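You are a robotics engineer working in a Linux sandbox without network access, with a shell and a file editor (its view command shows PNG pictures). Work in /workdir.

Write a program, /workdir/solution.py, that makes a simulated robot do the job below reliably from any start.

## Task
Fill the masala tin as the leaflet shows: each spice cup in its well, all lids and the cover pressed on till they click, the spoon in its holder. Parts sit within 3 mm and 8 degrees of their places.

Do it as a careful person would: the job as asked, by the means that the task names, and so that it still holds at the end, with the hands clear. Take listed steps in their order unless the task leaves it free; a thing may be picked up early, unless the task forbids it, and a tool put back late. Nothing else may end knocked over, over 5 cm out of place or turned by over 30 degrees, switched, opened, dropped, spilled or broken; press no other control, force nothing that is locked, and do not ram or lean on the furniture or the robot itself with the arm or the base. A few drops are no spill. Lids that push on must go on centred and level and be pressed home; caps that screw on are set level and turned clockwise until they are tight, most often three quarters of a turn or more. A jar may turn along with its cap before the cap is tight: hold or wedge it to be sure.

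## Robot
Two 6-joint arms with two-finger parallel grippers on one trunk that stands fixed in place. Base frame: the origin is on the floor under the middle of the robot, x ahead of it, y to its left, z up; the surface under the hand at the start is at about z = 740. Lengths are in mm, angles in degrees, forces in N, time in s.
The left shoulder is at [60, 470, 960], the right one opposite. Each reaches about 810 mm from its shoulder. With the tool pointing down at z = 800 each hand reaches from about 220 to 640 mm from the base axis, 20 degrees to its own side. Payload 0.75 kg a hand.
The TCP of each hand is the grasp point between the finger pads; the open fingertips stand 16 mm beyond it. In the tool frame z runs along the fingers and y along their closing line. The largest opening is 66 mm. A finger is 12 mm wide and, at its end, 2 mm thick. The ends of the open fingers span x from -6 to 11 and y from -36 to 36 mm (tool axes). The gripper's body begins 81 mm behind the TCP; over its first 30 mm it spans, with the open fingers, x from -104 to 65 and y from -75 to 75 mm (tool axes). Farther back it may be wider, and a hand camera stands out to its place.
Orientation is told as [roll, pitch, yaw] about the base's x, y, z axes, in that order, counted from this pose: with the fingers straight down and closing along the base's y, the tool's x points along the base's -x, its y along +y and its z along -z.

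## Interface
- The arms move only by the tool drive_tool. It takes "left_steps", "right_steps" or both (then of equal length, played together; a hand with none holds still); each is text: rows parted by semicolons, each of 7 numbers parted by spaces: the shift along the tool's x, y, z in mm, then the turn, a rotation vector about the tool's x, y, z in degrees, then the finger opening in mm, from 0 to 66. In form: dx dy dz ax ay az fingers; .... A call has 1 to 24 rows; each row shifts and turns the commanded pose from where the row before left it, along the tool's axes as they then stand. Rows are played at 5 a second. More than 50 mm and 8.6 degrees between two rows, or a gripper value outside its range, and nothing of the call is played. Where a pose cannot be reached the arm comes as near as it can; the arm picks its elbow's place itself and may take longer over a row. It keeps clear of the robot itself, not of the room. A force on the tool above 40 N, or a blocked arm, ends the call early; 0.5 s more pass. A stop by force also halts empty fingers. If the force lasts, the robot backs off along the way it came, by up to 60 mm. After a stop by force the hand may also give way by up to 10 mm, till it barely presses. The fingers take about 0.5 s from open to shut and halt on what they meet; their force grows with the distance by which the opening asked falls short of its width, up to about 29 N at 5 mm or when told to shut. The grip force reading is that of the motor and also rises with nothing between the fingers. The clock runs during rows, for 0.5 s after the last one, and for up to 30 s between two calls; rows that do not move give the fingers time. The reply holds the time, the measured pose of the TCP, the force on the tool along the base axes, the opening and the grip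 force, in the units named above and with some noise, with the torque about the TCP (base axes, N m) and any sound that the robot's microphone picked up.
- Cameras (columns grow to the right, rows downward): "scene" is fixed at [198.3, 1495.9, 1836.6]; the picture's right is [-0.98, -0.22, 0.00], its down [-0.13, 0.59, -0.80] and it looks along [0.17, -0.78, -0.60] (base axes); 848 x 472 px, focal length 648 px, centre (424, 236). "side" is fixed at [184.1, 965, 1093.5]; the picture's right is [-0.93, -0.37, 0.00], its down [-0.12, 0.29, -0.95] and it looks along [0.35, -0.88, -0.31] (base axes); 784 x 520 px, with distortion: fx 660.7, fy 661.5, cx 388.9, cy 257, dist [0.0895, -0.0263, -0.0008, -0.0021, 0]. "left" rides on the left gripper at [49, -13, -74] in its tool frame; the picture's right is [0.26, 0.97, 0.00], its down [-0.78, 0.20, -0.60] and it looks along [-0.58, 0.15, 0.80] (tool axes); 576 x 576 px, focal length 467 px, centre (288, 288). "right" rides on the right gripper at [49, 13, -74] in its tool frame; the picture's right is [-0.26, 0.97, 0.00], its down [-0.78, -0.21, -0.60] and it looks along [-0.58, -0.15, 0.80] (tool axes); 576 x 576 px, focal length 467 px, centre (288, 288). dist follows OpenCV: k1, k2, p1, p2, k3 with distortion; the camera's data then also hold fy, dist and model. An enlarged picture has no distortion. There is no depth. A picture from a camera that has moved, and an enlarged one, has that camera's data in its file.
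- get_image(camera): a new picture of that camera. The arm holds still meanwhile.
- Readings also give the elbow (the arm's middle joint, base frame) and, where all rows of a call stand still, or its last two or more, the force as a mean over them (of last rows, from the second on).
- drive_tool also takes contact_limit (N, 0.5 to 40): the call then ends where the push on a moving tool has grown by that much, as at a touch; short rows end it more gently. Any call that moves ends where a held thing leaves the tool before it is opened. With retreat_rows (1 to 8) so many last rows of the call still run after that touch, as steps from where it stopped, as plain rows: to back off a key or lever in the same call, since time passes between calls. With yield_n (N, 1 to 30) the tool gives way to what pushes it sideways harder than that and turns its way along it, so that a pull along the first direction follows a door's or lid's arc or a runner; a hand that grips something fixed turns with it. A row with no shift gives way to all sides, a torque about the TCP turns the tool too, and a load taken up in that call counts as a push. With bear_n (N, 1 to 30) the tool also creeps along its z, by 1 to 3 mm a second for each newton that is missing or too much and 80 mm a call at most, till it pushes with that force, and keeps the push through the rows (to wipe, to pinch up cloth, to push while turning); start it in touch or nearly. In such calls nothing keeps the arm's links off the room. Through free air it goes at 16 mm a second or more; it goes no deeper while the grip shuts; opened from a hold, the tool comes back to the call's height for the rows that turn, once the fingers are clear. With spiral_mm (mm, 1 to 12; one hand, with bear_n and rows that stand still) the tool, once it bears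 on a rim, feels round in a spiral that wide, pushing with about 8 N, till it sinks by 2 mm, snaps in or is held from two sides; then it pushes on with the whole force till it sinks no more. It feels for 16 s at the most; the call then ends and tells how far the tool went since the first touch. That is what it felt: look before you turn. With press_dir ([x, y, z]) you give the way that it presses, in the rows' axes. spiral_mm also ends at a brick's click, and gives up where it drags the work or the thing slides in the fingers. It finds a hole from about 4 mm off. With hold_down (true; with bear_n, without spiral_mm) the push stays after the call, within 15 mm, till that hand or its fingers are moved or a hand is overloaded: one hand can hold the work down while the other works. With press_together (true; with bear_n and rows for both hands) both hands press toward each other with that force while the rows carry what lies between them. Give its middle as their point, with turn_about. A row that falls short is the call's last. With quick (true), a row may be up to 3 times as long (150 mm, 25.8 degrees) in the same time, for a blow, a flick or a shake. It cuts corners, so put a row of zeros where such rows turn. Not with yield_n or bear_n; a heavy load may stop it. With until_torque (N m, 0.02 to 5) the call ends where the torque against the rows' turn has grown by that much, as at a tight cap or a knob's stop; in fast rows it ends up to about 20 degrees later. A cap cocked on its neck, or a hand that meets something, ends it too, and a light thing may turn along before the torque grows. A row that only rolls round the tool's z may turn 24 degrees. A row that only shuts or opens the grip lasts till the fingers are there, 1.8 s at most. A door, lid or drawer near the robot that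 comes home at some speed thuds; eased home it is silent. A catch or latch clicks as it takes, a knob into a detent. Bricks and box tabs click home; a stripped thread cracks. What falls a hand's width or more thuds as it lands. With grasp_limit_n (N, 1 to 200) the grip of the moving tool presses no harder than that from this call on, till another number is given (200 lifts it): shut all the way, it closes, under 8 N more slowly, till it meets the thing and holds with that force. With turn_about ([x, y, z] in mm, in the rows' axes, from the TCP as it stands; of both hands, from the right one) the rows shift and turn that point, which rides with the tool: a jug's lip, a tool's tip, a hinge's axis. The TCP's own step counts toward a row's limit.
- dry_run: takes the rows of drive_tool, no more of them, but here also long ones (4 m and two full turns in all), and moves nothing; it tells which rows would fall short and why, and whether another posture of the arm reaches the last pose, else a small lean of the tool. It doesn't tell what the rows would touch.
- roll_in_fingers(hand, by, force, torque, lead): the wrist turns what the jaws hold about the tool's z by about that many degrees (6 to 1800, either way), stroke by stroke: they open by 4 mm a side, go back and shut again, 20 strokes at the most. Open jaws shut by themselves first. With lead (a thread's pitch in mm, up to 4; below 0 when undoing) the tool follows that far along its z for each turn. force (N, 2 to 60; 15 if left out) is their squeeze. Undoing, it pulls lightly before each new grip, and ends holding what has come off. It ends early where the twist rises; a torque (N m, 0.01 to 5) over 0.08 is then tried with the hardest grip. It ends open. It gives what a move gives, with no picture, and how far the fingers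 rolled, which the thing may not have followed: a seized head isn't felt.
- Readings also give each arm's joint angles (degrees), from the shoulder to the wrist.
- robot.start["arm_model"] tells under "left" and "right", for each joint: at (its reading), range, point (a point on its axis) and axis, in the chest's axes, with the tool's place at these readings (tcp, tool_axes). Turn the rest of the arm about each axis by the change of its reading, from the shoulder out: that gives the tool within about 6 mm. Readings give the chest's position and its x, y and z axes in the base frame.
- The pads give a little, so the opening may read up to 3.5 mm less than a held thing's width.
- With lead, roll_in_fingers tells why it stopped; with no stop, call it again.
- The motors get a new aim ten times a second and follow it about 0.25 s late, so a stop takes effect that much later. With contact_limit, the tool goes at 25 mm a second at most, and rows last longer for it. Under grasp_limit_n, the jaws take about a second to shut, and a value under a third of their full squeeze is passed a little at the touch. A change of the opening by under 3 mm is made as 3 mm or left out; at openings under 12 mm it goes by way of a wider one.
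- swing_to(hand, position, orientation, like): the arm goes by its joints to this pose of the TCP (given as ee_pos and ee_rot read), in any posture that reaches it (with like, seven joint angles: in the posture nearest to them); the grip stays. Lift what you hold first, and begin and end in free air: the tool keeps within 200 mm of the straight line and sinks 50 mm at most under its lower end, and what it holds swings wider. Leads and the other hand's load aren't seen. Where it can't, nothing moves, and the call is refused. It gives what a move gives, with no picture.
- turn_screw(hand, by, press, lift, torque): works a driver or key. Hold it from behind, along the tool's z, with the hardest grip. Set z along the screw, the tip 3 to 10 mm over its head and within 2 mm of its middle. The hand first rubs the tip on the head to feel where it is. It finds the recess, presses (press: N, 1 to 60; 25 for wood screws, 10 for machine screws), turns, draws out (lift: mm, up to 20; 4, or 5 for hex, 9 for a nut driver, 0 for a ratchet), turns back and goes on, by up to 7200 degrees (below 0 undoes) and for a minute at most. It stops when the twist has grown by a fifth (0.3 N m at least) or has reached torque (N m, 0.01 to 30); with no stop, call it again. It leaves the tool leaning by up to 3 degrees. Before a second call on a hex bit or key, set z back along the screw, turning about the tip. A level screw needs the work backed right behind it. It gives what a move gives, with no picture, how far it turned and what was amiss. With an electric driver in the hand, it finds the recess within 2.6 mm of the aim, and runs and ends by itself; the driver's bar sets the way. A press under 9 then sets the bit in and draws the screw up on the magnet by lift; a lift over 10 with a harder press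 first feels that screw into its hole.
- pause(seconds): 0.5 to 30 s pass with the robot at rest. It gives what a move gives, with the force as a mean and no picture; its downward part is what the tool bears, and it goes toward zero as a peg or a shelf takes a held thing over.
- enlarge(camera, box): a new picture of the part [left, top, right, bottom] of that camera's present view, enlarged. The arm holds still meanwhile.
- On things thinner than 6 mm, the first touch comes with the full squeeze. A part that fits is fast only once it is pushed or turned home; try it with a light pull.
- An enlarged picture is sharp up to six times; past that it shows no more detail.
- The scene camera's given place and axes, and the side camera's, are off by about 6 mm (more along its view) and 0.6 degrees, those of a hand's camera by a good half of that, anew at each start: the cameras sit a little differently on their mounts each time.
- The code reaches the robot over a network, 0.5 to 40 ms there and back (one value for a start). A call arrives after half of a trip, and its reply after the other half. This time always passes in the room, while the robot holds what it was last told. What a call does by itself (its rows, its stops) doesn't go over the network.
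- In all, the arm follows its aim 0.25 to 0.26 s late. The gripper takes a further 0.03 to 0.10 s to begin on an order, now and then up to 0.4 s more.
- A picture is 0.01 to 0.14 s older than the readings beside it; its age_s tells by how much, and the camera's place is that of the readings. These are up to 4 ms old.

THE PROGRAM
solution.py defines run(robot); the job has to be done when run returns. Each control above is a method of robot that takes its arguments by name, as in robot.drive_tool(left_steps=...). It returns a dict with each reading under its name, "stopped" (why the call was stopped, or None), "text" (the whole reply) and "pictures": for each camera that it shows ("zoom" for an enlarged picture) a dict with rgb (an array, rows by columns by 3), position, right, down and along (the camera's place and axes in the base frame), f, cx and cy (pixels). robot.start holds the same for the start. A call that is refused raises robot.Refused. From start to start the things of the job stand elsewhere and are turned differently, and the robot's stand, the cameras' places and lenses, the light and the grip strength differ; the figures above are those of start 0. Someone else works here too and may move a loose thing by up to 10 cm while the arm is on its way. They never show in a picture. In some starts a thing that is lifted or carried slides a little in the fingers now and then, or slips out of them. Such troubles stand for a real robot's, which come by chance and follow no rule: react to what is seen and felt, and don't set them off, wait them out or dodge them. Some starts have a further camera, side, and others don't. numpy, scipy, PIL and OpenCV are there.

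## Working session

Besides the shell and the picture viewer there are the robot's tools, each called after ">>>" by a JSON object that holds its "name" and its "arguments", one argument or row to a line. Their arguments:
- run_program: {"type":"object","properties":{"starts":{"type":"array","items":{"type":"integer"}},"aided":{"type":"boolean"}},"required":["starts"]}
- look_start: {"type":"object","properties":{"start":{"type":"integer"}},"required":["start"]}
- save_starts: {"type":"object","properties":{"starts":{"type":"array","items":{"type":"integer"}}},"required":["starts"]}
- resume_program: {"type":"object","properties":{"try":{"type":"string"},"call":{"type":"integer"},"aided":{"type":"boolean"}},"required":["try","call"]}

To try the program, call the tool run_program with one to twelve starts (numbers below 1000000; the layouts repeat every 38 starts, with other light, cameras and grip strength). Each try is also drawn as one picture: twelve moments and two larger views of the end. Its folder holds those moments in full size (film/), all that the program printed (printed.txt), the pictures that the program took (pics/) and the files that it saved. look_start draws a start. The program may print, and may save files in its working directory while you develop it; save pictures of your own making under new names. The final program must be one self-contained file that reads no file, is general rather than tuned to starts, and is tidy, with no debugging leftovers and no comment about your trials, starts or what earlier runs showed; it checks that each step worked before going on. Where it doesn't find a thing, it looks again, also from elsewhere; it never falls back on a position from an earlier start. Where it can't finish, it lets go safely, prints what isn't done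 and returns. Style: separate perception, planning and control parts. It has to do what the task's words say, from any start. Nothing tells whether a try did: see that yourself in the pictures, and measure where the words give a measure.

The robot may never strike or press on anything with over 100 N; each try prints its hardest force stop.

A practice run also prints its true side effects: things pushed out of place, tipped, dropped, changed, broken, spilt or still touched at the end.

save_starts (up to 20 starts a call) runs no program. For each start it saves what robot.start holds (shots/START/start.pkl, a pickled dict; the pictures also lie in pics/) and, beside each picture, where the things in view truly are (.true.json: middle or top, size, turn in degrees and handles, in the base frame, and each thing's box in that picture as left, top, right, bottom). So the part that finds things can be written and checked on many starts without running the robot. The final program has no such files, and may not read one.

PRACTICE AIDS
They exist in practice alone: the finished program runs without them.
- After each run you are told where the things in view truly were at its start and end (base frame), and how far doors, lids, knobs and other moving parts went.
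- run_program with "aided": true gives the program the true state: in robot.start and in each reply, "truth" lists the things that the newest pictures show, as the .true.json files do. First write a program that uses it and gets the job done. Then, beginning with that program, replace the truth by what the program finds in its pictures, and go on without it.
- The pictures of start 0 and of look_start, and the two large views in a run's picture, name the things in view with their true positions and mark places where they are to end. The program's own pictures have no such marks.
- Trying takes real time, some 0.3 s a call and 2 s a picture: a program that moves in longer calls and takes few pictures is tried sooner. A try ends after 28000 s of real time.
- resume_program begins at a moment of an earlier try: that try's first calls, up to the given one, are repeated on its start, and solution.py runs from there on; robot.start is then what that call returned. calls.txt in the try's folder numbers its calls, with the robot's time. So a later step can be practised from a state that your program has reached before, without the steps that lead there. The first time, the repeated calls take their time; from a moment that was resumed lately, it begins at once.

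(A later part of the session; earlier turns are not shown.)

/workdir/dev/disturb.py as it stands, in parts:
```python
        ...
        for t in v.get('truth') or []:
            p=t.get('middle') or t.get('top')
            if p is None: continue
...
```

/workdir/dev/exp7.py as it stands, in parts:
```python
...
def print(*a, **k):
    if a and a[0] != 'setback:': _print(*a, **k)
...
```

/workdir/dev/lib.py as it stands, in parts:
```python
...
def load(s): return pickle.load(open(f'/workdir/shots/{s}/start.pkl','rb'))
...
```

```bash
cd /workdir/dev && python - <<'EOF'
import pickle
f=open('/workdir/runs/027_start116/views.pkl','rb')
v=pickle.load(f);v=pickle.load(f)
print(v['truth'])
EOF
```

```text
[{'name': 'round spice tin', 'centre': [493.0, 21.0, 772.0], 'size': [222.0, 196.0, 64.0], 'yaw': -79.0, 'tilt': 0, 'foot_top_z': [740.0, 804.0]}, {'name': 'cardamom cup', 'centre': [413.0, 315.0, 766.0], 'size': [54.0, 54.0, 36.0], 'yaw': -90.0, 'tilt': 0, 'foot_top_z': [748.0, 784.0]}, {'name': 'turmeric cup', 'centre': [318.0, 173.0, 764.0], 'size': [54.0, 54.0, 36.0], 'yaw': 85.0, 'tilt': 14, 'foot_top_z': [739.0, 788.0]}, {'name': 'chilli cup', 'centre': [313.0, 401.0, 766.0], 'size': [54.0, 54.0, 36.0], 'yaw': 47.0, 'tilt': 0, 'foot_top_z': [748.0, 784.0]}, {'name': 'rock salt cup', 'centre': [372.0, 500.0, 758.0], 'size': [54.0, 54.0, 36.0], 'yaw': -145.0, 'tilt': 0, 'foot_top_z': [740.0, 776.0]}, {'name': 'mustard seed cup', 'centre': [413.0, 230.0, 766.0], 'size': [54.0, 54.0, 36.0], 'yaw': -90.0, 'tilt': 0, 'foot_top_z': [748.0, 784.0]}, {'name': 'rose petal cup', 'centre': [340.0, 302.0, 766.0], 'size': [54.0, 54.0, 36.0], 'yaw': 165.0, 'tilt': 0, 'foot_top_z': [748.0, 784.0]}, {'name': 'cumin cup', 'centre': [413.0, 400.0, 766.0], 'size': [54.0, 54.0, 36.0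], 'yaw': -90.0, 'tilt': 0, 'foot_top_z': [748.0, 784.0]}, {'name': 'brass spice spoon', 'centre': [581.0, 230.0, 787.0], 'size': [21.0, 7.0, 77.0], 'yaw': -90.0, 'tilt': 0, 'foot_top_z': [748.0, 825.0]}, {'name': 'clear cup lid', 'centre': [503.0, 503.0, 751.0], 'size': [56.0, 56.0, 22.0], 'yaw': -152.0, 'tilt': 0, 'foot_top_z': [740.0, 762.0]}, {'name': 'clear cup lid', 'centre': [490.0, 244.0, 759.0], 'size': [56.0, 56.0, 22.0], 'yaw': -104.0, 'tilt': 0, 'foot_top_z': [748.0, 770.0]}, {'name': 'clear cup lid', 'centre': [617.0, 419.0, 759.0], 'size': [56.0, 56.0, 22.0], 'yaw': -105.0, 'tilt': 0, 'foot_top_z': [748.0, 770.0]}, {'name': 'clear cup lid', 'centre': [731.0, 338.0, 751.0], 'size': [56.0, 56.0, 22.0], 'yaw': 106.0, 'tilt': 0, 'foot_top_z': [740.0, 762.0]}, {'name': 'clear cup lid', 'centre': [327.0, -172.0, 759.0], 'size': [56.0, 56.0, 22.0], 'yaw': -149.0, 'tilt': 0, 'foot_top_z': [748.0, 770.0]}, {'name': 'clear cup lid', 'centre': [327.0, -439.0, 751.0], 'size': [56.0, 56.0, 22.0], 'yaw': 91.0, 'tilt': 0, 'foot_top_z': [740.0, 762.0]}, {'name': 'clear cup lid', 'centre': [300.0, -354.0, 759.0], 'size': [56.0, 56.0, 22.0], 'yaw': 151.0, 'tilt': 0, 'foot_top_z': [748.0, 770.0]}]
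```

```bash
cd /workdir/dev && sed -i "s/t.get('middle') or t.get('top')/t.get('centre')/" disturb.py && python disturb.py '01[0-9]_*' '02[0-1]_*' '02[5-8]_*' 2>&1 | tail -60
```

```text
021_start18 clear cup lid [ 339. -281.  759.] [82, 126, 45] 337 [array([ 325., -328.,  809.])]
021_start18 clear cup lid [397. 274. 759.] [88, 126, 39] 390 [array([497., 263., 811.])]
021_start18 clear cup lid [466. 174. 759.] [94, 126, 33] 502 [array([486., 161., 811.])]
021_start18 clear cup lid [571. 334. 759.] [100, 126, 27] 529 [array([580., 353., 811.])]
021_start18 clear cup lid [584.  80. 751.] [112, 126, 15] 653 []
021_start19 cardamom cup [435. 346. 766.] [26, 28, 3] 395 [array([413., 315., 766.])]
021_start19 mustard seed cup [394. 207. 775.] [68, 124, 57] 425 [array([411., 232., 812.])]
021_start19 rose petal cup [351. 188. 766.] [62, 67, 6] 405 []
021_start19 rose petal cup [351. 179. 765.] [68, 124, 57] 412 [array([351., 188., 766.])]
021_start19 cumin cup [442. 275. 778.] [56, 66, 11] 429 []
021_start19 cumin cup [440. 272. 766.] [67, 124, 58] 428 [array([442., 275., 778.])]
021_start19 clear cup lid [492. 284. 766.] [74, 84, 11] 470 [array([497., 316., 811.])]
021_start19 clear cup lid [493. 285. 759.] [85, 124, 40] 471 [array([581., 315., 809.])]
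021_start19 clear cup lid [ 376. -225.  759.] [92, 124, 33] 400 [array([ 337., -275.,  810.])]
021_start19 clear cup lid [ 357. -105.  751.] [98, 124, 27] 471 [array([ 330., -161.,  810.])]
021_start19 clear cup lid [551. 140. 751.] [110, 124, 15] 592 [array([497., 230., 759.])]
021_start20 cardamom cup [464. 244. 766.] [29, 112, 84] 463 [array([464., 266., 814.])]
021_start20 chilli cup [ 687. -110.  767.] [41, 112, 72] 723 []
021_start20 mustard seed cup [455. 157. 766.] [56, 112, 57] 504 [array([462., 181., 814.])]
021_start20 rose petal cup [406. 351. 766.] [52, 112, 61] 366 [array([379., 265., 766.])]
021_start20 cumin cup [571. 380. 775.] [49, 112, 64] 519 [array([566., 364., 775.])]
021_start20 clear cup lid [539. 178. 759.] [48, 60, 13] 561 [array([547., 180., 759.])]
021_start20 clear cup lid [528. 160. 759.] [62, 112, 51] 561 [array([540., 178., 807.])]
021_start20 clear cup lid [637. 324. 759.] [80, 112, 33] 595 [array([652., 351., 812.])]
021_start20 clear cup lid [ 404. -207.  759.] [92, 112, 21] 433 [array([ 405., -189.,  811.])]
021_start22 clear cup lid [438. 283. 759.] [75, 125, 51] 422 [array([436., 311., 807.])]
021_start22 clear cup lid [458. 189. 759.] [81, 110, 30] 487 [array([496., 231., 807.])]
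021_start22 clear cup lid [ 266. -259.  752.] [93, 125, 33] 295 [array([ 287., -256.,  808.])]
021_start22 clear cup lid [590. 355. 759.] [99, 125, 27] 542 [array([603., 422., 807.])]
021_start22 clear cup lid [ 483. -216.  772.] [105, 121, 17] 493 []
021_start22 clear cup lid [453. 180. 758.] [111, 125, 15] 488 [array([458., 189., 759.])]
021_start22 clear cup lid [492. 166. 759.] [111, 125, 15] 528 [array([458., 189., 759.])]
021_start23 rose petal cup [317. 308. 766.] [65, 127, 63] 304 [array([317., 308., 816.])]
021_start23 clear cup lid [445. 151. 752.] [77, 127, 51] 500 []
021_start23 clear cup lid [558. 329. 759.] [83, 127, 45] 518 [array([564., 390., 805.])]
021_start23 clear cup lid [578. 114. 751.] [89, 127, 39] 629 []
021_start23 clear cup lid [ 452. -204.  759.] [101, 127, 27] 474 []
021_start23 clear cup lid [ 318. -256.  759.] [107, 127, 21] 335 [array([ 315., -262.,  807.])]
021_start23 clear cup lid [659. 310. 751.] [113, 127, 15] 620 [array([686., 333., 810.])]
025_start119 mustard seed cup [421. 278. 766.] [69, 71, 3] 409 [array([413., 180., 766.])]
025_start121 chilli cup [414. 359. 766.] [40, 42, 3] 371 [array([497., 400., 766.])]
025_start122 cumin cup [621. 394. 758.] [54, 56, 3] 566 [array([530., 391., 758.])]
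027_start129 rock salt cup [347. 377. 766.] [35, 37, 3] 302 [array([330., 305., 766.])]
027_start131 chilli cup [356. 469. 758.] [41, 44, 4] 296 [array([394., 378., 758.])]
027_start54 cumin cup [319. 351. 766.] [59, 68, 10] 285 [array([319., 354., 815.])]
027_start54 cumin cup [341. 314. 766.] [70, 79, 10] 321 [array([321., 349., 817.])]
027_start55 rock salt cup [336. 418. 758.] [33, 35, 3] 281 [array([300., 374., 758.])]
028_start133 cardamom cup [411. 364. 766.] [26, 28, 3] 367 [array([413., 315., 766.])]
028_start133 clear cup lid [706. 365. 751.] [51, 60, 10] 654 [array([699., 375., 751.])]
028_start133 clear cup lid [583. 300. 759.] [68, 77, 10] 550 [array([581., 315., 759.])]
028_start133 clear cup lid [494. 221. 759.] [85, 94, 10] 500 [array([497., 230., 759.])]
028_start134 clear cup lid [658. 344. 759.] [54, 63, 10] 611 [array([656., 350., 759.])]
028_start134 clear cup lid [640. 268. 759.] [71, 80, 10] 614 [array([657., 344., 810.])]
028_start134 clear cup lid [543. 169. 759.] [88, 97, 10] 569 [array([547., 180., 759.])]
028_start135 clear cup lid [675. 211. 751.] [49, 58, 10] 667 [array([672., 219., 751.])]
028_start135 clear cup lid [494. 122. 759.] [66, 75, 10] 556 [array([497., 130., 759.])]
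028_start135 clear cup lid [581. 293. 759.] [83, 92, 10] 550 [array([581., 300., 759.])]
028_start136 clear cup lid [734. 280. 751.] [49, 58, 10] 700 [array([726., 290., 751.])]
028_start136 clear cup lid [607. 435. 759.] [66, 75, 10] 548 [array([604., 423., 759.])]
028_start136 clear cup lid [493. 219. 759.] [83, 92, 10] 500 [array([497., 230., 759.])]
```

```bash
cd /workdir && cat src/10_geometry.py src/20_perception.py
```

```text
"""Fills the masala tin: spice cups, their lids, the cover and the spoon.

Parts: geometry, perception, planning, control and the job itself.
Lengths are in mm, angles in degrees; poses are 4 x 4 matrices in the base frame.
"""
import collections
import copy
import functools
import itertools
import re
from typing import NamedTuple

import cv2
import numpy as np
from scipy.optimize import least_squares, linear_sum_assignment
from scipy.spatial.transform import Rotation

# The leaflet's order. Well 0 is the middle one; 1 to 6 follow anticlockwise from the spoon holder.
LEAFLET = [('cardamom', 0), ('rock salt', 3), ('chilli', 2), ('turmeric', 1),
           ('cumin', 6), ('rose petal', 5), ('mustard', 4)]

# =============================================================================
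# Geometry
# =============================================================================

TABLE = 740.0
UP = np.array([0.0, 0.0, 1.0])
FINGERS_DOWN = np.diag([-1.0, 1.0, -1.0])
norm = np.linalg.norm


def unit(v):
    return v / np.maximum(norm(v, axis=-1, keepdims=True), 1e-9)


def wrap(angle, period=360.0):
    return (angle + period / 2) % period - period / 2


def turn(vector):
    """Rotation matrix of a rotation vector."""
    return cv2.Rodrigues(np.radians(np.asarray(vector, float)))[0]


def turn_vector(matrix):
    return Rotation.from_matrix(matrix).as_rotvec(degrees=True)


def about_x(angle):
    return turn([angle, 0, 0])


def about_y(angle):
    return turn([0, angle, 0])


def about_z(angle):
    return turn([0, 0, angle])


def heading(v):
    return np.degrees(np.arctan2(v[1], v[0]))


def towards(angle):
    a = np.radians(angle)
    return np.stack([np.cos(a), np.sin(a), np.zeros_like(a)], -1)


def angle_between(a, b):
    return np.degrees(np.arccos(np.clip(unit(a) @ unit(b), -1, 1)))


def swing(a, b):
    """The shortest rotation that takes direction a to direction b."""
    return turn(unit(np.cross(a, b)) * angle_between(a, b))


def frame(position=(0, 0, 0), axes=None):
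    pose = np.eye(4)
    pose[:3, 3] = position
    if axes is not None:
        pose[:3, :3] = axes
    return pose


def inverse(pose):
    return frame(-pose[:3, :3].T @ pose[:3, 3], pose[:3, :3].T)


def at(pose, points=(0, 0, 0)):
    """Points given in a pose's own axes, told in the axes that the pose is given in."""
    return np.asarray(points, float) @ pose[:3, :3].T + pose[:3, 3]


def shifted(pose, shift):
    return frame(shift) @ pose


def nudged(pose, step):
    """The pose after a shift and a turn, both in its own axes."""
    return pose @ frame(step[:3], turn(step[3:]))


def blend(a, b, t):
    return frame(at(a) + t * (at(b) - at(a)), a[:3, :3] @ turn(t * turn_vector(a[:3, :3].T @ b[:3, :3])))


def gap(a, b):
    """Distance and angle between two poses."""
    cosine = (np.sum(a[:3, :3] * b[:3, :3]) - 1) / 2
    return norm(at(a) - at(b)), np.degrees(np.arccos(np.clip(cosine, -1, 1)))


def apart(a, b):
    """Level distance between two poses."""
    return norm(a[:2, 3] - b[:2, 3])


def tilt(pose):
    return angle_between(pose[:3, 2], UP)


def level(pose):
    """The pose set flat on the table."""
    return frame([*pose[:2, 3], TABLE], about_z(heading(pose[:3, 0])))


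def spun(angles):
    """Poses that are only turned about z."""
    return np.array([frame(axes=about_z(angle)) for angle in angles])


class ArmModel:
    """Kinematics of one arm, with a correction from the motors' readings to the true pose.

    The correction holds a shift and a turn of the shoulder, an offset for each
    joint, and a shift and a turn of the camera on its mount.
    """

    ELBOW = np.array([59.55, 0.0, 300.0])
    FOREARM = 300.0
    HAND = 199.8
    LOWEST = np.array([-175.0, -104.0, 2.0, -175.0, -105.0, -175.0])
    HIGHEST = np.array([175.0, 70.0, 178.0, 175.0, 126.0, 175.0])

    def __init__(self, side, camera=np.eye(4), correction=np.zeros(18)):
        self.side = side
        self.sign = -1 if side == 'left' else 1
        self.camera, self.camera_gains = camera, np.ones(3, np.float32)
        self.correct(correction)

    def correct(self, correction):
        self.correction = correction
        self.shoulder = nudged(frame([60.0, -470.0 * self.sign, 960.0]), correction[:6])
        self.offsets = correction[6:12]
        self.mount = shifted(self.camera, correction[12:15]) @ frame(axes=turn(correction[15:]))

    def tool(self, joints):
        q = joints + self.offsets
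        upper = about_z(self.sign * q[0]) @ about_y(q[1])
        fore = upper @ about_y(q[2])
        hand = fore @ about_z(self.sign * q[3]) @ about_y(q[4]) @ about_z(self.sign * q[5])
        return self.shoulder @ frame(upper @ self.ELBOW + fore[:, 2] * self.FOREARM + hand[:, 2] * self.HAND, hand)

    def joints(self, tool):
        """Joint readings, elbow up, for one tool pose or a stack of them; NaN beyond reach."""
        local = inverse(self.shoulder) @ tool
        x, y, z = np.moveaxis(local[..., :3, 3] - self.HAND * local[..., :3, 2], -1, 0)
        out, a, b = np.hypot(x, y), norm(self.ELBOW), self.FOREARM
        span, crank = np.hypot(out, z), np.arctan2(self.ELBOW[0], self.ELBOW[2])
        waist = np.arctan2(y, x)
        with np.errstate(invalid='ignore'):
            upper = np.arctan2(out, z) - np.arccos((a * a + span ** 2 - b * b) / (2 * a * span)) - crank
            elbow = np.arccos((span ** 2 - a * a - b * b) / (2 * a * b)) + crank
        rows = np.moveaxis(local[..., :3, :3], (-2, -1), (0, 1))
        ahead = np.cos(waist) * rows[0] + np.sin(waist) * rows[1]
        across = np.cos(waist) * rows[1] - np.sin(waist) * rows[0]
        under = np.cos(upper + elbow) * ahead - np.sin(upper + elbow) * rows[2]
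        along = np.sin(upper + elbow) * ahead + np.cos(upper + elbow) * rows[2]
        angles = [self.sign * waist, upper, elbow, self.sign * np.arctan2(across[2], under[2]),
                  np.arccos(np.clip(along[2], -1, 1)), self.sign * np.arctan2(along[1], -along[0])]
        return np.degrees(np.stack(angles, -1)) - self.offsets

    def jacobian(self, joints, point):
        """Shift of a point of the tool and turn of the tool, for a degree of each joint."""
        tool, moved = self.tool(joints), np.array([self.tool(joints + step) for step in np.eye(6) / 10])
        return 10 * np.c_[(moved - tool)[:, :3] @ [*point, 1], turn_vector(moved[:, :3, :3] @ tool[:3, :3].T)].T

    def raised(self, tool, height):
        """A tool pose raised by a height, or as far as the arm reaches."""
        tools = [shifted(tool, UP * lift) for lift in np.linspace(height, 0, 11)]
        return next((higher for higher in tools if self.joints(higher)[2] > 17), tool)

    def distance(self, point):
        return norm((point - at(self.shoulder))[..., :2], axis=-1)


# =============================================================================
# Perception
# =============================================================================

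ANY, DARK, GREY, BRASS, STEEL = range(5)  # how the inside of an outline differs from its outside

# What a shut finger and its carriage hide from the hand's camera (tool axes).
FINGER_PARTS = [np.array([[7.7, 0, 17], [7.7, 2, 17], [-2.5, 0, 17], [-28, 7, -55], [19.5, 31, -45], [25, 6, -45]]),
                np.array([[x, y, z] for y in (7, 40) for x, z in ((17, -36), (26, -44), (27, -70), (-20, -70))])]

WOOD = np.float32([156, 126, 88])
CELL = 2.0
GRID = np.stack(np.meshgrid(np.arange(150, 950, CELL), np.arange(-800, 800, CELL), [0], indexing='ij'), -1)[:, :, 0]


class View:
    """A picture from a hand camera, with the joint readings that it was taken at."""

    def __init__(self, picture, joints, width, model):
        self.rgb, self.focal = picture['rgb'], picture['f']
        self.centre = np.array([picture['cx'], picture['cy']]) - 0.5
        self.joints, self.width, self.model = joints, width, model
        self.place()

    def place(self):
        """Sets the camera's pose, and what the fingers hide, from the arm's present model."""
        self.tool = self.model.tool(self.joints)
        self.pose = self.tool @ self.model.mount
        self.open = np.pad(np.ones(np.subtract(self.rgb.shape[:2], 6), np.uint8), 3)
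        for side, part in itertools.product((-1, 1), FINGER_PARTS):
            self.hide(at(self.tool, (part + [0, self.width / 2, 0]) * [1, side, 1]))

    def hide(self, points):
        hull = cv2.convexHull(self.project(points).clip(-3e4, 3e4).astype(np.int32))
        self.open = cv2.polylines(cv2.fillConvexPoly(self.open.copy(), hull, 0), [hull], True, 0, 6)

    def from_tool(self):
        """The same view with the tool's axes in the place of the base frame."""
        view = copy.copy(self)
        view.tool, view.pose = np.eye(4), self.model.mount
        return view

    def project(self, points):
        local = at(inverse(self.pose), points)
        return self.centre + self.focal * local[..., :2] / np.maximum(local[..., 2:], 1.0)

    def on_plane(self, pixels, height):
        rays = np.c_[(pixels - self.centre) / self.focal, np.ones(len(pixels))] @ self.pose[:3, :3].T
        return at(self.pose) + rays * (height - self.pose[2, 3]) / np.minimum(rays[:, 2:], -1e-3)

    def shows(self, pixels):
        column, row = np.moveaxis(np.clip(np.rint(pixels), 0, len(self.open) - 1).astype(int), -1, 0)
        return self.open[row, column] > 0

    @functools.lru_cache(maxsize=6)
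    def smooth(self, sigma):
        return cv2.GaussianBlur(self.rgb.astype(np.float32), (0, 0), sigma)

    def colours(self, pixels):
        return cv2.remap(self.smooth(0.8), pixels.astype(np.float32), None, cv2.INTER_LINEAR,
                         borderMode=cv2.BORDER_REPLICATE) * self.model.camera_gains

    def from_above(self, height):
        """The picture laid on the grid at a height, and the cells that it shows."""
        pixels = self.project(GRID + UP * height)
        steep = norm(GRID[..., :2] - self.pose[:2, 3], axis=-1) < 1.4 * (self.pose[2, 3] - height)
        return self.colours(pixels), self.shows(pixels) & steep


def white_balance(views):
    """The gains that give the table's wood its usual colour in a camera's views."""
    colours = np.vstack([colours[shown] for colours, shown in (view.from_above(TABLE) for view in views)])
    warmth = np.log((colours[:, 0] + 3) / (colours[:, 2] + 3))
    return WOOD / np.median(colours[warmth > np.percentile(warmth, 80) - 0.15], 0)


def off_colour(colours, tint):
    """Below 1 for colours that may be a tint in light or shade."""
    return norm(np.log((colours + 3) / np.add(tint, 3)) @ [[3, 0, 0.5], [-3, -2, 0.5], [0, 2, 0.5]], axis=-1)


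def camera_pose(picture):
    u, _, v = np.linalg.svd(np.stack([picture['right'], picture['down'], picture['along']], 1))
    return frame(picture['position'], u @ v)


# ---- Outlines: rows of a point, a tangent (anticlockwise as seen) and a kind of edge.

def ring(radius, height, count=32, centre=(0, 0, 0)):
    return towards(np.arange(count) * 360 / count) * radius + UP * height + centre


def circle(radius, height, count, kind=ANY, centre=(0, 0, 0)):
    return np.c_[ring(radius, height, count, centre), np.cross(UP, ring(1, 0, count)), np.full(count, kind)]


def hole(radius, height, count, kind=ANY, centre=(0, 0, 0)):
    return circle(radius, height, count, kind, centre) * [1, 1, 1, -1, -1, -1, 1]


def lathe(*profile):
    return np.vstack([ring(radius, height) for radius, height in profile])


def silhouette(body, eye, count, kind):
    """The outline of a convex body."""
    local = (body - eye) @ swing(-UP, body.mean(0) - eye)
    corners = body[cv2.convexHull((-local[:, :2] / local[:, 2:]).astype(np.float32), returnPoints=False)[:, 0]]
    sides = np.roll(corners, -1, 0) - corners
    lengths = np.maximum(norm(np.cross(sides, unit(corners - eye)), axis=1), 1e-6)
    ends = np.cumsum(lengths)
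    marks = (np.arange(count) + 0.5) / count * ends[-1]
    i = np.searchsorted(ends, marks)
    points = corners[i] + sides[i] * (1 - (ends[i] - marks) / lengths[i])[:, None]
    return np.c_[points, unit(sides[i]), np.full(count, kind)]


def clear_of(outline, eye, body):
    """What a convex body in front of an outline leaves to be seen of it."""
    edge = silhouette(body, eye, 24, ANY)
    return outline[np.any((outline[:, :3] - eye) @ np.cross(edge[:, :3] - eye, edge[:, 3:6]).T > 0, 1)]


def sight_at(outline, eye, height):
    """Where the lines of sight to an outline cross a height."""
    points = outline[:, :3]
    part = np.clip((height - points[:, 2:]) / np.maximum(eye[2] - points[:, 2:], 1.0), 0, 1)
    return (points + (eye - points) * part)[:, :2]


def not_behind(outline, eye, centre, radius, height):
    """What an upright cylinder leaves to be seen of an outline."""
    start = outline[:, :2] - centre[:2]
    way = sight_at(outline, eye, height) - outline[:, :2]
    part = np.clip(-np.sum(start * way, 1) / np.maximum(np.sum(way * way, 1), 1e-9), 0, 1)
    return outline[(norm(start + way * part[:, None], axis=1) > radius) | (outline[:, 2] >= height)]


# ---- Fitting outlines to pictures

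class Sighting:
    """A fitted pose. Support is the share of the outline in view that lies on edges."""

    def __init__(self, pose, support=0.0, share=0.0, information=None):
        self.pose, self.support, self.share, self.information = pose, support, share, information
        self.score = support * min(share / 0.5, 1.0)

    def good(self, support, share=0.3):
        return self.support >= support and self.share >= share


def plainest(sightings, most):
    return sorted(sightings, key=lambda seen: -seen.score)[:most]


def edges_across(view, pixels, normals, kinds, reach):
    """For each place on lines across an outline: the nearest edge's offset and its strength."""
    offsets = np.arange(-reach - 2, reach + 3)
    lines = pixels[:, None] + offsets[:, None] * normals[:, None]
    along = normals[:, None, ::-1] * [1.3, -1.3]
    colours = view.colours(np.vstack([lines - along, lines, lines + along])).reshape(3, *lines.shape[:2], 3).mean(0)
    red, green, blue = np.moveaxis(colours, -1, 0)
    level = colours.mean(-1)
    cues = np.stack([level, colours.max(-1), 200 * colours.std(-1) / (level + 20), 120 * blue / (green + red + 20),
                     -colours.min(-1)])
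    cue = cues[kinds, np.arange(len(kinds))]
    slope = np.where(kinds[:, None] == ANY, norm(colours[:, 2:] - colours[:, :-2], axis=-1) / 1.7,
                     cue[:, 2:] - cue[:, :-2]) / 2
    before, here, after = slope[:, :-2], slope[:, 1:-1], slope[:, 2:]
    peaks = (here > before) & (here >= after) & (here > 0.9) & view.shows(lines[:, 2:-2])
    peaks &= here > 0.15 * cv2.dilate(np.ascontiguousarray(here), np.ones((1, 11), np.uint8))
    places = offsets[2:-2] + 0.5 * (after - before) / np.maximum(2 * here - before - after, 1e-6)
    strength = np.where(peaks, here / (np.abs(here) + np.array([2.0, 3.0, 0.8, 1.0, 3.0])[kinds, None]), 0)
    index = np.arange(2 * reach + 1)
    left = np.maximum.accumulate(np.where(peaks, index, -999), 1)
    right = np.minimum.accumulate(np.where(peaks, index, 999)[:, ::-1], 1)[:, ::-1]
    nearest = np.clip(np.where(index - left <= right - index, left, right), 0, 2 * reach)
    return np.take_along_axis(np.where(peaks, places, 0), nearest, 1), np.take_along_axis(strength, nearest, 1)


def lay_over(shape, view, pose):
    """The outline in a picture: pixels, normals, kinds, their shifts with the pose, and the share in view."""
    outline = shape(at(inverse(pose) @ view.pose))
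    pixels = view.project(at(pose, outline[:, :3]))
    shown = view.shows(pixels)
    outline, pixels = outline[shown], pixels[shown]
    points = outline[:, :3]
    ways = np.array([outline[:, 3:6], *(0 * points + axis for axis in np.eye(3)),
                     *(np.cross(np.radians(axis), points) for axis in np.eye(3))])
    flow = (view.project(at(pose, points + 0.01 * ways)) - pixels) * 100
    normals = unit(flow[0][:, ::-1] * [-1, 1])
    return pixels, normals, outline[:, 6].astype(int), np.sum(flow[1:] * normals, -1).T, shown.mean()


def fit(shape, views, guess, spread, starts=100):
    """The pose near a guess at which a shape's outline lies best on the edges in some views.

    The spread tells how far the guess may be off, in shifts and turns about its own axes.
    """
    spread = np.maximum(np.asarray(spread, float), 1e-3)
    random = np.random.default_rng(0)
    found = np.zeros(6)
    for scope, count in ((1.0, starts), (0.3, starts // 3), (0.0, 1)):
        pose = nudged(guess, found * spread)
        laid = [(view, *lay_over(shape, view, pose)) for view in views]
        laid = [entry for entry in laid if len(entry[1]) > 8]
        if not laid:
            return Sighting(guess)
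        slopes = np.vstack([entry[4] for entry in laid]) * spread
        width = scope * np.percentile(norm(slopes, axis=1), 75)
        reach = int(np.clip(3 * width, 6, 90))
        places, strength = map(np.vstack, zip(*(edges_across(*entry[:4], reach) for entry in laid)))
        products = (slopes[:, :, None] * slopes[:, None]).reshape(-1, 36)
        steps = scope * random.standard_normal((count, 6))
        steps[0] = 0
        rows = np.arange(len(slopes))
        for tolerance in np.r_[np.geomspace(max(width / 2, 1.5), 1.0, 8), 1.0]:
            moved = steps @ slopes.T
            columns = np.clip(np.rint(moved).astype(int) + reach, 0, 2 * reach)
            misses = places[rows, columns] - moved
            merit = strength[rows, columns] / (1 + (misses / (1.8 * tolerance)) ** 2) ** 2
            weights = merit / (2 * tolerance) ** 2
            information = (weights @ products).reshape(-1, 6, 6)
            pull = (weights * misses) @ slopes - (steps + found)
            steps = steps + np.linalg.solve(information + np.eye(6), pull[..., None])[..., 0]
        best = np.argmax(merit.sum(1) - 0.5 * np.sum((steps + found) ** 2, 1))
        found = found + steps[best]
    return Sighting(nudged(guess, found * spread), merit[best].mean(), max(entry[5] for entry in laid),
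                    information[best] / np.outer(spread, spread))


def best_fit(shape, view, guesses, spread, starts=24):
    best = max((fit(shape, [view], guess, spread, starts) for guess in guesses), key=lambda seen: seen.score)
    return fit(shape, [view], best.pose, np.multiply(spread, 0.6), starts)


def borne_out(shape, views, pose):
    """A pose's support in all the views that show its place."""
    sightings = [fit(shape, [view], pose, (2.5, 2.5, 2.5, 2.5, 2.5, 0), 18) for view in views]
    return np.average([0.4] + [seen.support for seen in sightings],
                      weights=[0.7] + [seen.share ** 2 for seen in sightings])


def edges_in(view):
    """The pixels on a picture's edges, and the ways that the edges run."""
    smooth = view.smooth(1.0)
    dx, dy = cv2.Sobel(smooth, -1, 1, 0), cv2.Sobel(smooth, -1, 0, 1)
    edges = cv2.Canny(dx.astype(np.int16), dy.astype(np.int16), 16, 36, L2gradient=True)
    rows, columns = np.nonzero(edges * view.open)
    channel = np.argmax(np.hypot(dx[rows, columns], dy[rows, columns]), 1)
    return np.c_[columns, rows], unit(np.c_[-dy[rows, columns, channel], dx[rows, columns, channel]])


def scan(thing, view, attitudes, heights, most, step=3, tile=48):
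    """Rough sightings all over a picture: where a thing's outline meets edges that run its way, and its colour shows."""
    def sector(ways):
        return np.rint(np.arctan2(ways[:, 1], ways[:, 0]) * 16 / np.pi).astype(int) % 16

    def over_tile(corner, layers, offsets):
        cells = np.clip(np.rint(offsets / step).astype(int) + 2 * tile, 0, 4 * tile) + corner
        return tiles[layers, cells[:, 1], cells[:, 0]].sum(0) / (len(cells) + 3)

    pixels, ways = edges_in(view)
    free = np.ones((16, *view.open.shape), np.uint8)
    for slack in (-1, 0, 1):
        free[(sector(ways) + slack) % 16, pixels[:, 1], pixels[:, 0]] = 0
    misses = np.array([cv2.distanceTransform(layer, cv2.DIST_L2, 3) / 5 for layer in free]
                      + [off_colour(view.smooth(1.0) * view.model.camera_gains, thing.tint)], np.float32)
    merits = np.pad(np.exp(-misses[:, ::step, ::step].clip(0, 5) ** 2), [(0, 0)] + 2 * [(2 * tile, 2 * tile)])
    tiles = np.lib.stride_tricks.sliding_window_view(merits, (tile, tile), (1, 2))
    places = collections.defaultdict(list)
    for corner in np.array(list(itertools.product(range(0, len(view.open) // step, tile), repeat=2))):
        middle = (corner + tile / 2) * step
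        spots = np.vstack([view.on_plane(middle[None], height) for height in heights])
        distances = norm(spots - at(view.pose), axis=1)
        for pose in frame(spots.mean(0)) @ attitudes if distances.mean() < 650 else ():
            eye = at(inverse(pose) @ view.pose)
            outline, marks = thing.outline(eye)[::2], view.project(at(pose, thing.marks(eye)[::2])) - middle
            here, ahead = (view.project(at(pose, outline[:, :3] + t * outline[:, 3:6])) - middle for t in (0, 0.1))
            for height, scale in zip(heights, distances.mean() / distances):
                scores = over_tile(corner, sector(ahead - here), scale * here) + over_tile(corner, -1, scale * marks) / 2
                pixel = (divmod(np.argmax(scores), tile)[::-1] + corner) * step
                shift = view.on_plane(pixel[None], height)[0] - spots.mean(0)
                places[tuple(pixel // 30)].append(Sighting(shifted(pose, shift), scores.max(), 1.0))
    return plainest([seen for place in places.values() for seen in plainest(place, 10)], most)


def circles_in(view, radius, height, most):
    """Middles of level circles of a radius at a height, the plainest first."""
    pixels, along = edges_in(view)
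    points = view.on_plane(pixels, height)
    ways = view.on_plane(pixels + along, height) - points
    across = np.cross(unit(ways), UP) * radius
    cell, corner = np.sqrt(radius) / 2, at(view.pose)[:2] - 700
    lines = np.arange(0, 1400, cell)
    votes = sum(np.histogram2d(*(middles[:, :2] - corner).T, (lines, lines),
                               weights=np.minimum(norm(ways, axis=1), 1.5))[0]
                for middles in (points + across, points - across))
    votes = cv2.GaussianBlur(votes, (0, 0), 1.5) * 2.25 / radius
    peaks = np.argwhere((votes == cv2.dilate(votes, np.ones((11, 11)))) & (votes > 0.15))
    peaks = sorted(peaks, key=lambda peak: -votes[tuple(peak)])[:most]
    return [np.r_[corner + (peak + 0.5) * cell, height] for peak in peaks]


def distinct(spots):
    """The indices of the spots that don't repeat an earlier one."""
    return [i for i, spot in enumerate(spots) if all(norm(spot - other) > 6 for other in spots[:i])]


def dark_spots(view, height, most):
    """Middles of dark spots about as wide as a knob, the darkest first."""
    colours, shown = view.from_above(height)
    shade = cv2.morphologyEx(np.log(colours.max(-1) + 10), cv2.MORPH_BLACKHAT, np.ones((17, 17), np.uint8))
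    shade = cv2.GaussianBlur(cv2.morphologyEx(shade, cv2.MORPH_OPEN, np.ones((4, 4), np.uint8)), (0, 0), 2.5)
    peaks = (shade == cv2.dilate(shade, np.ones((15, 15)))) & (shade > 0.1) & shown
    return list(GRID[peaks][np.argsort(-shade[peaks])[:most]] + UP * height)
```

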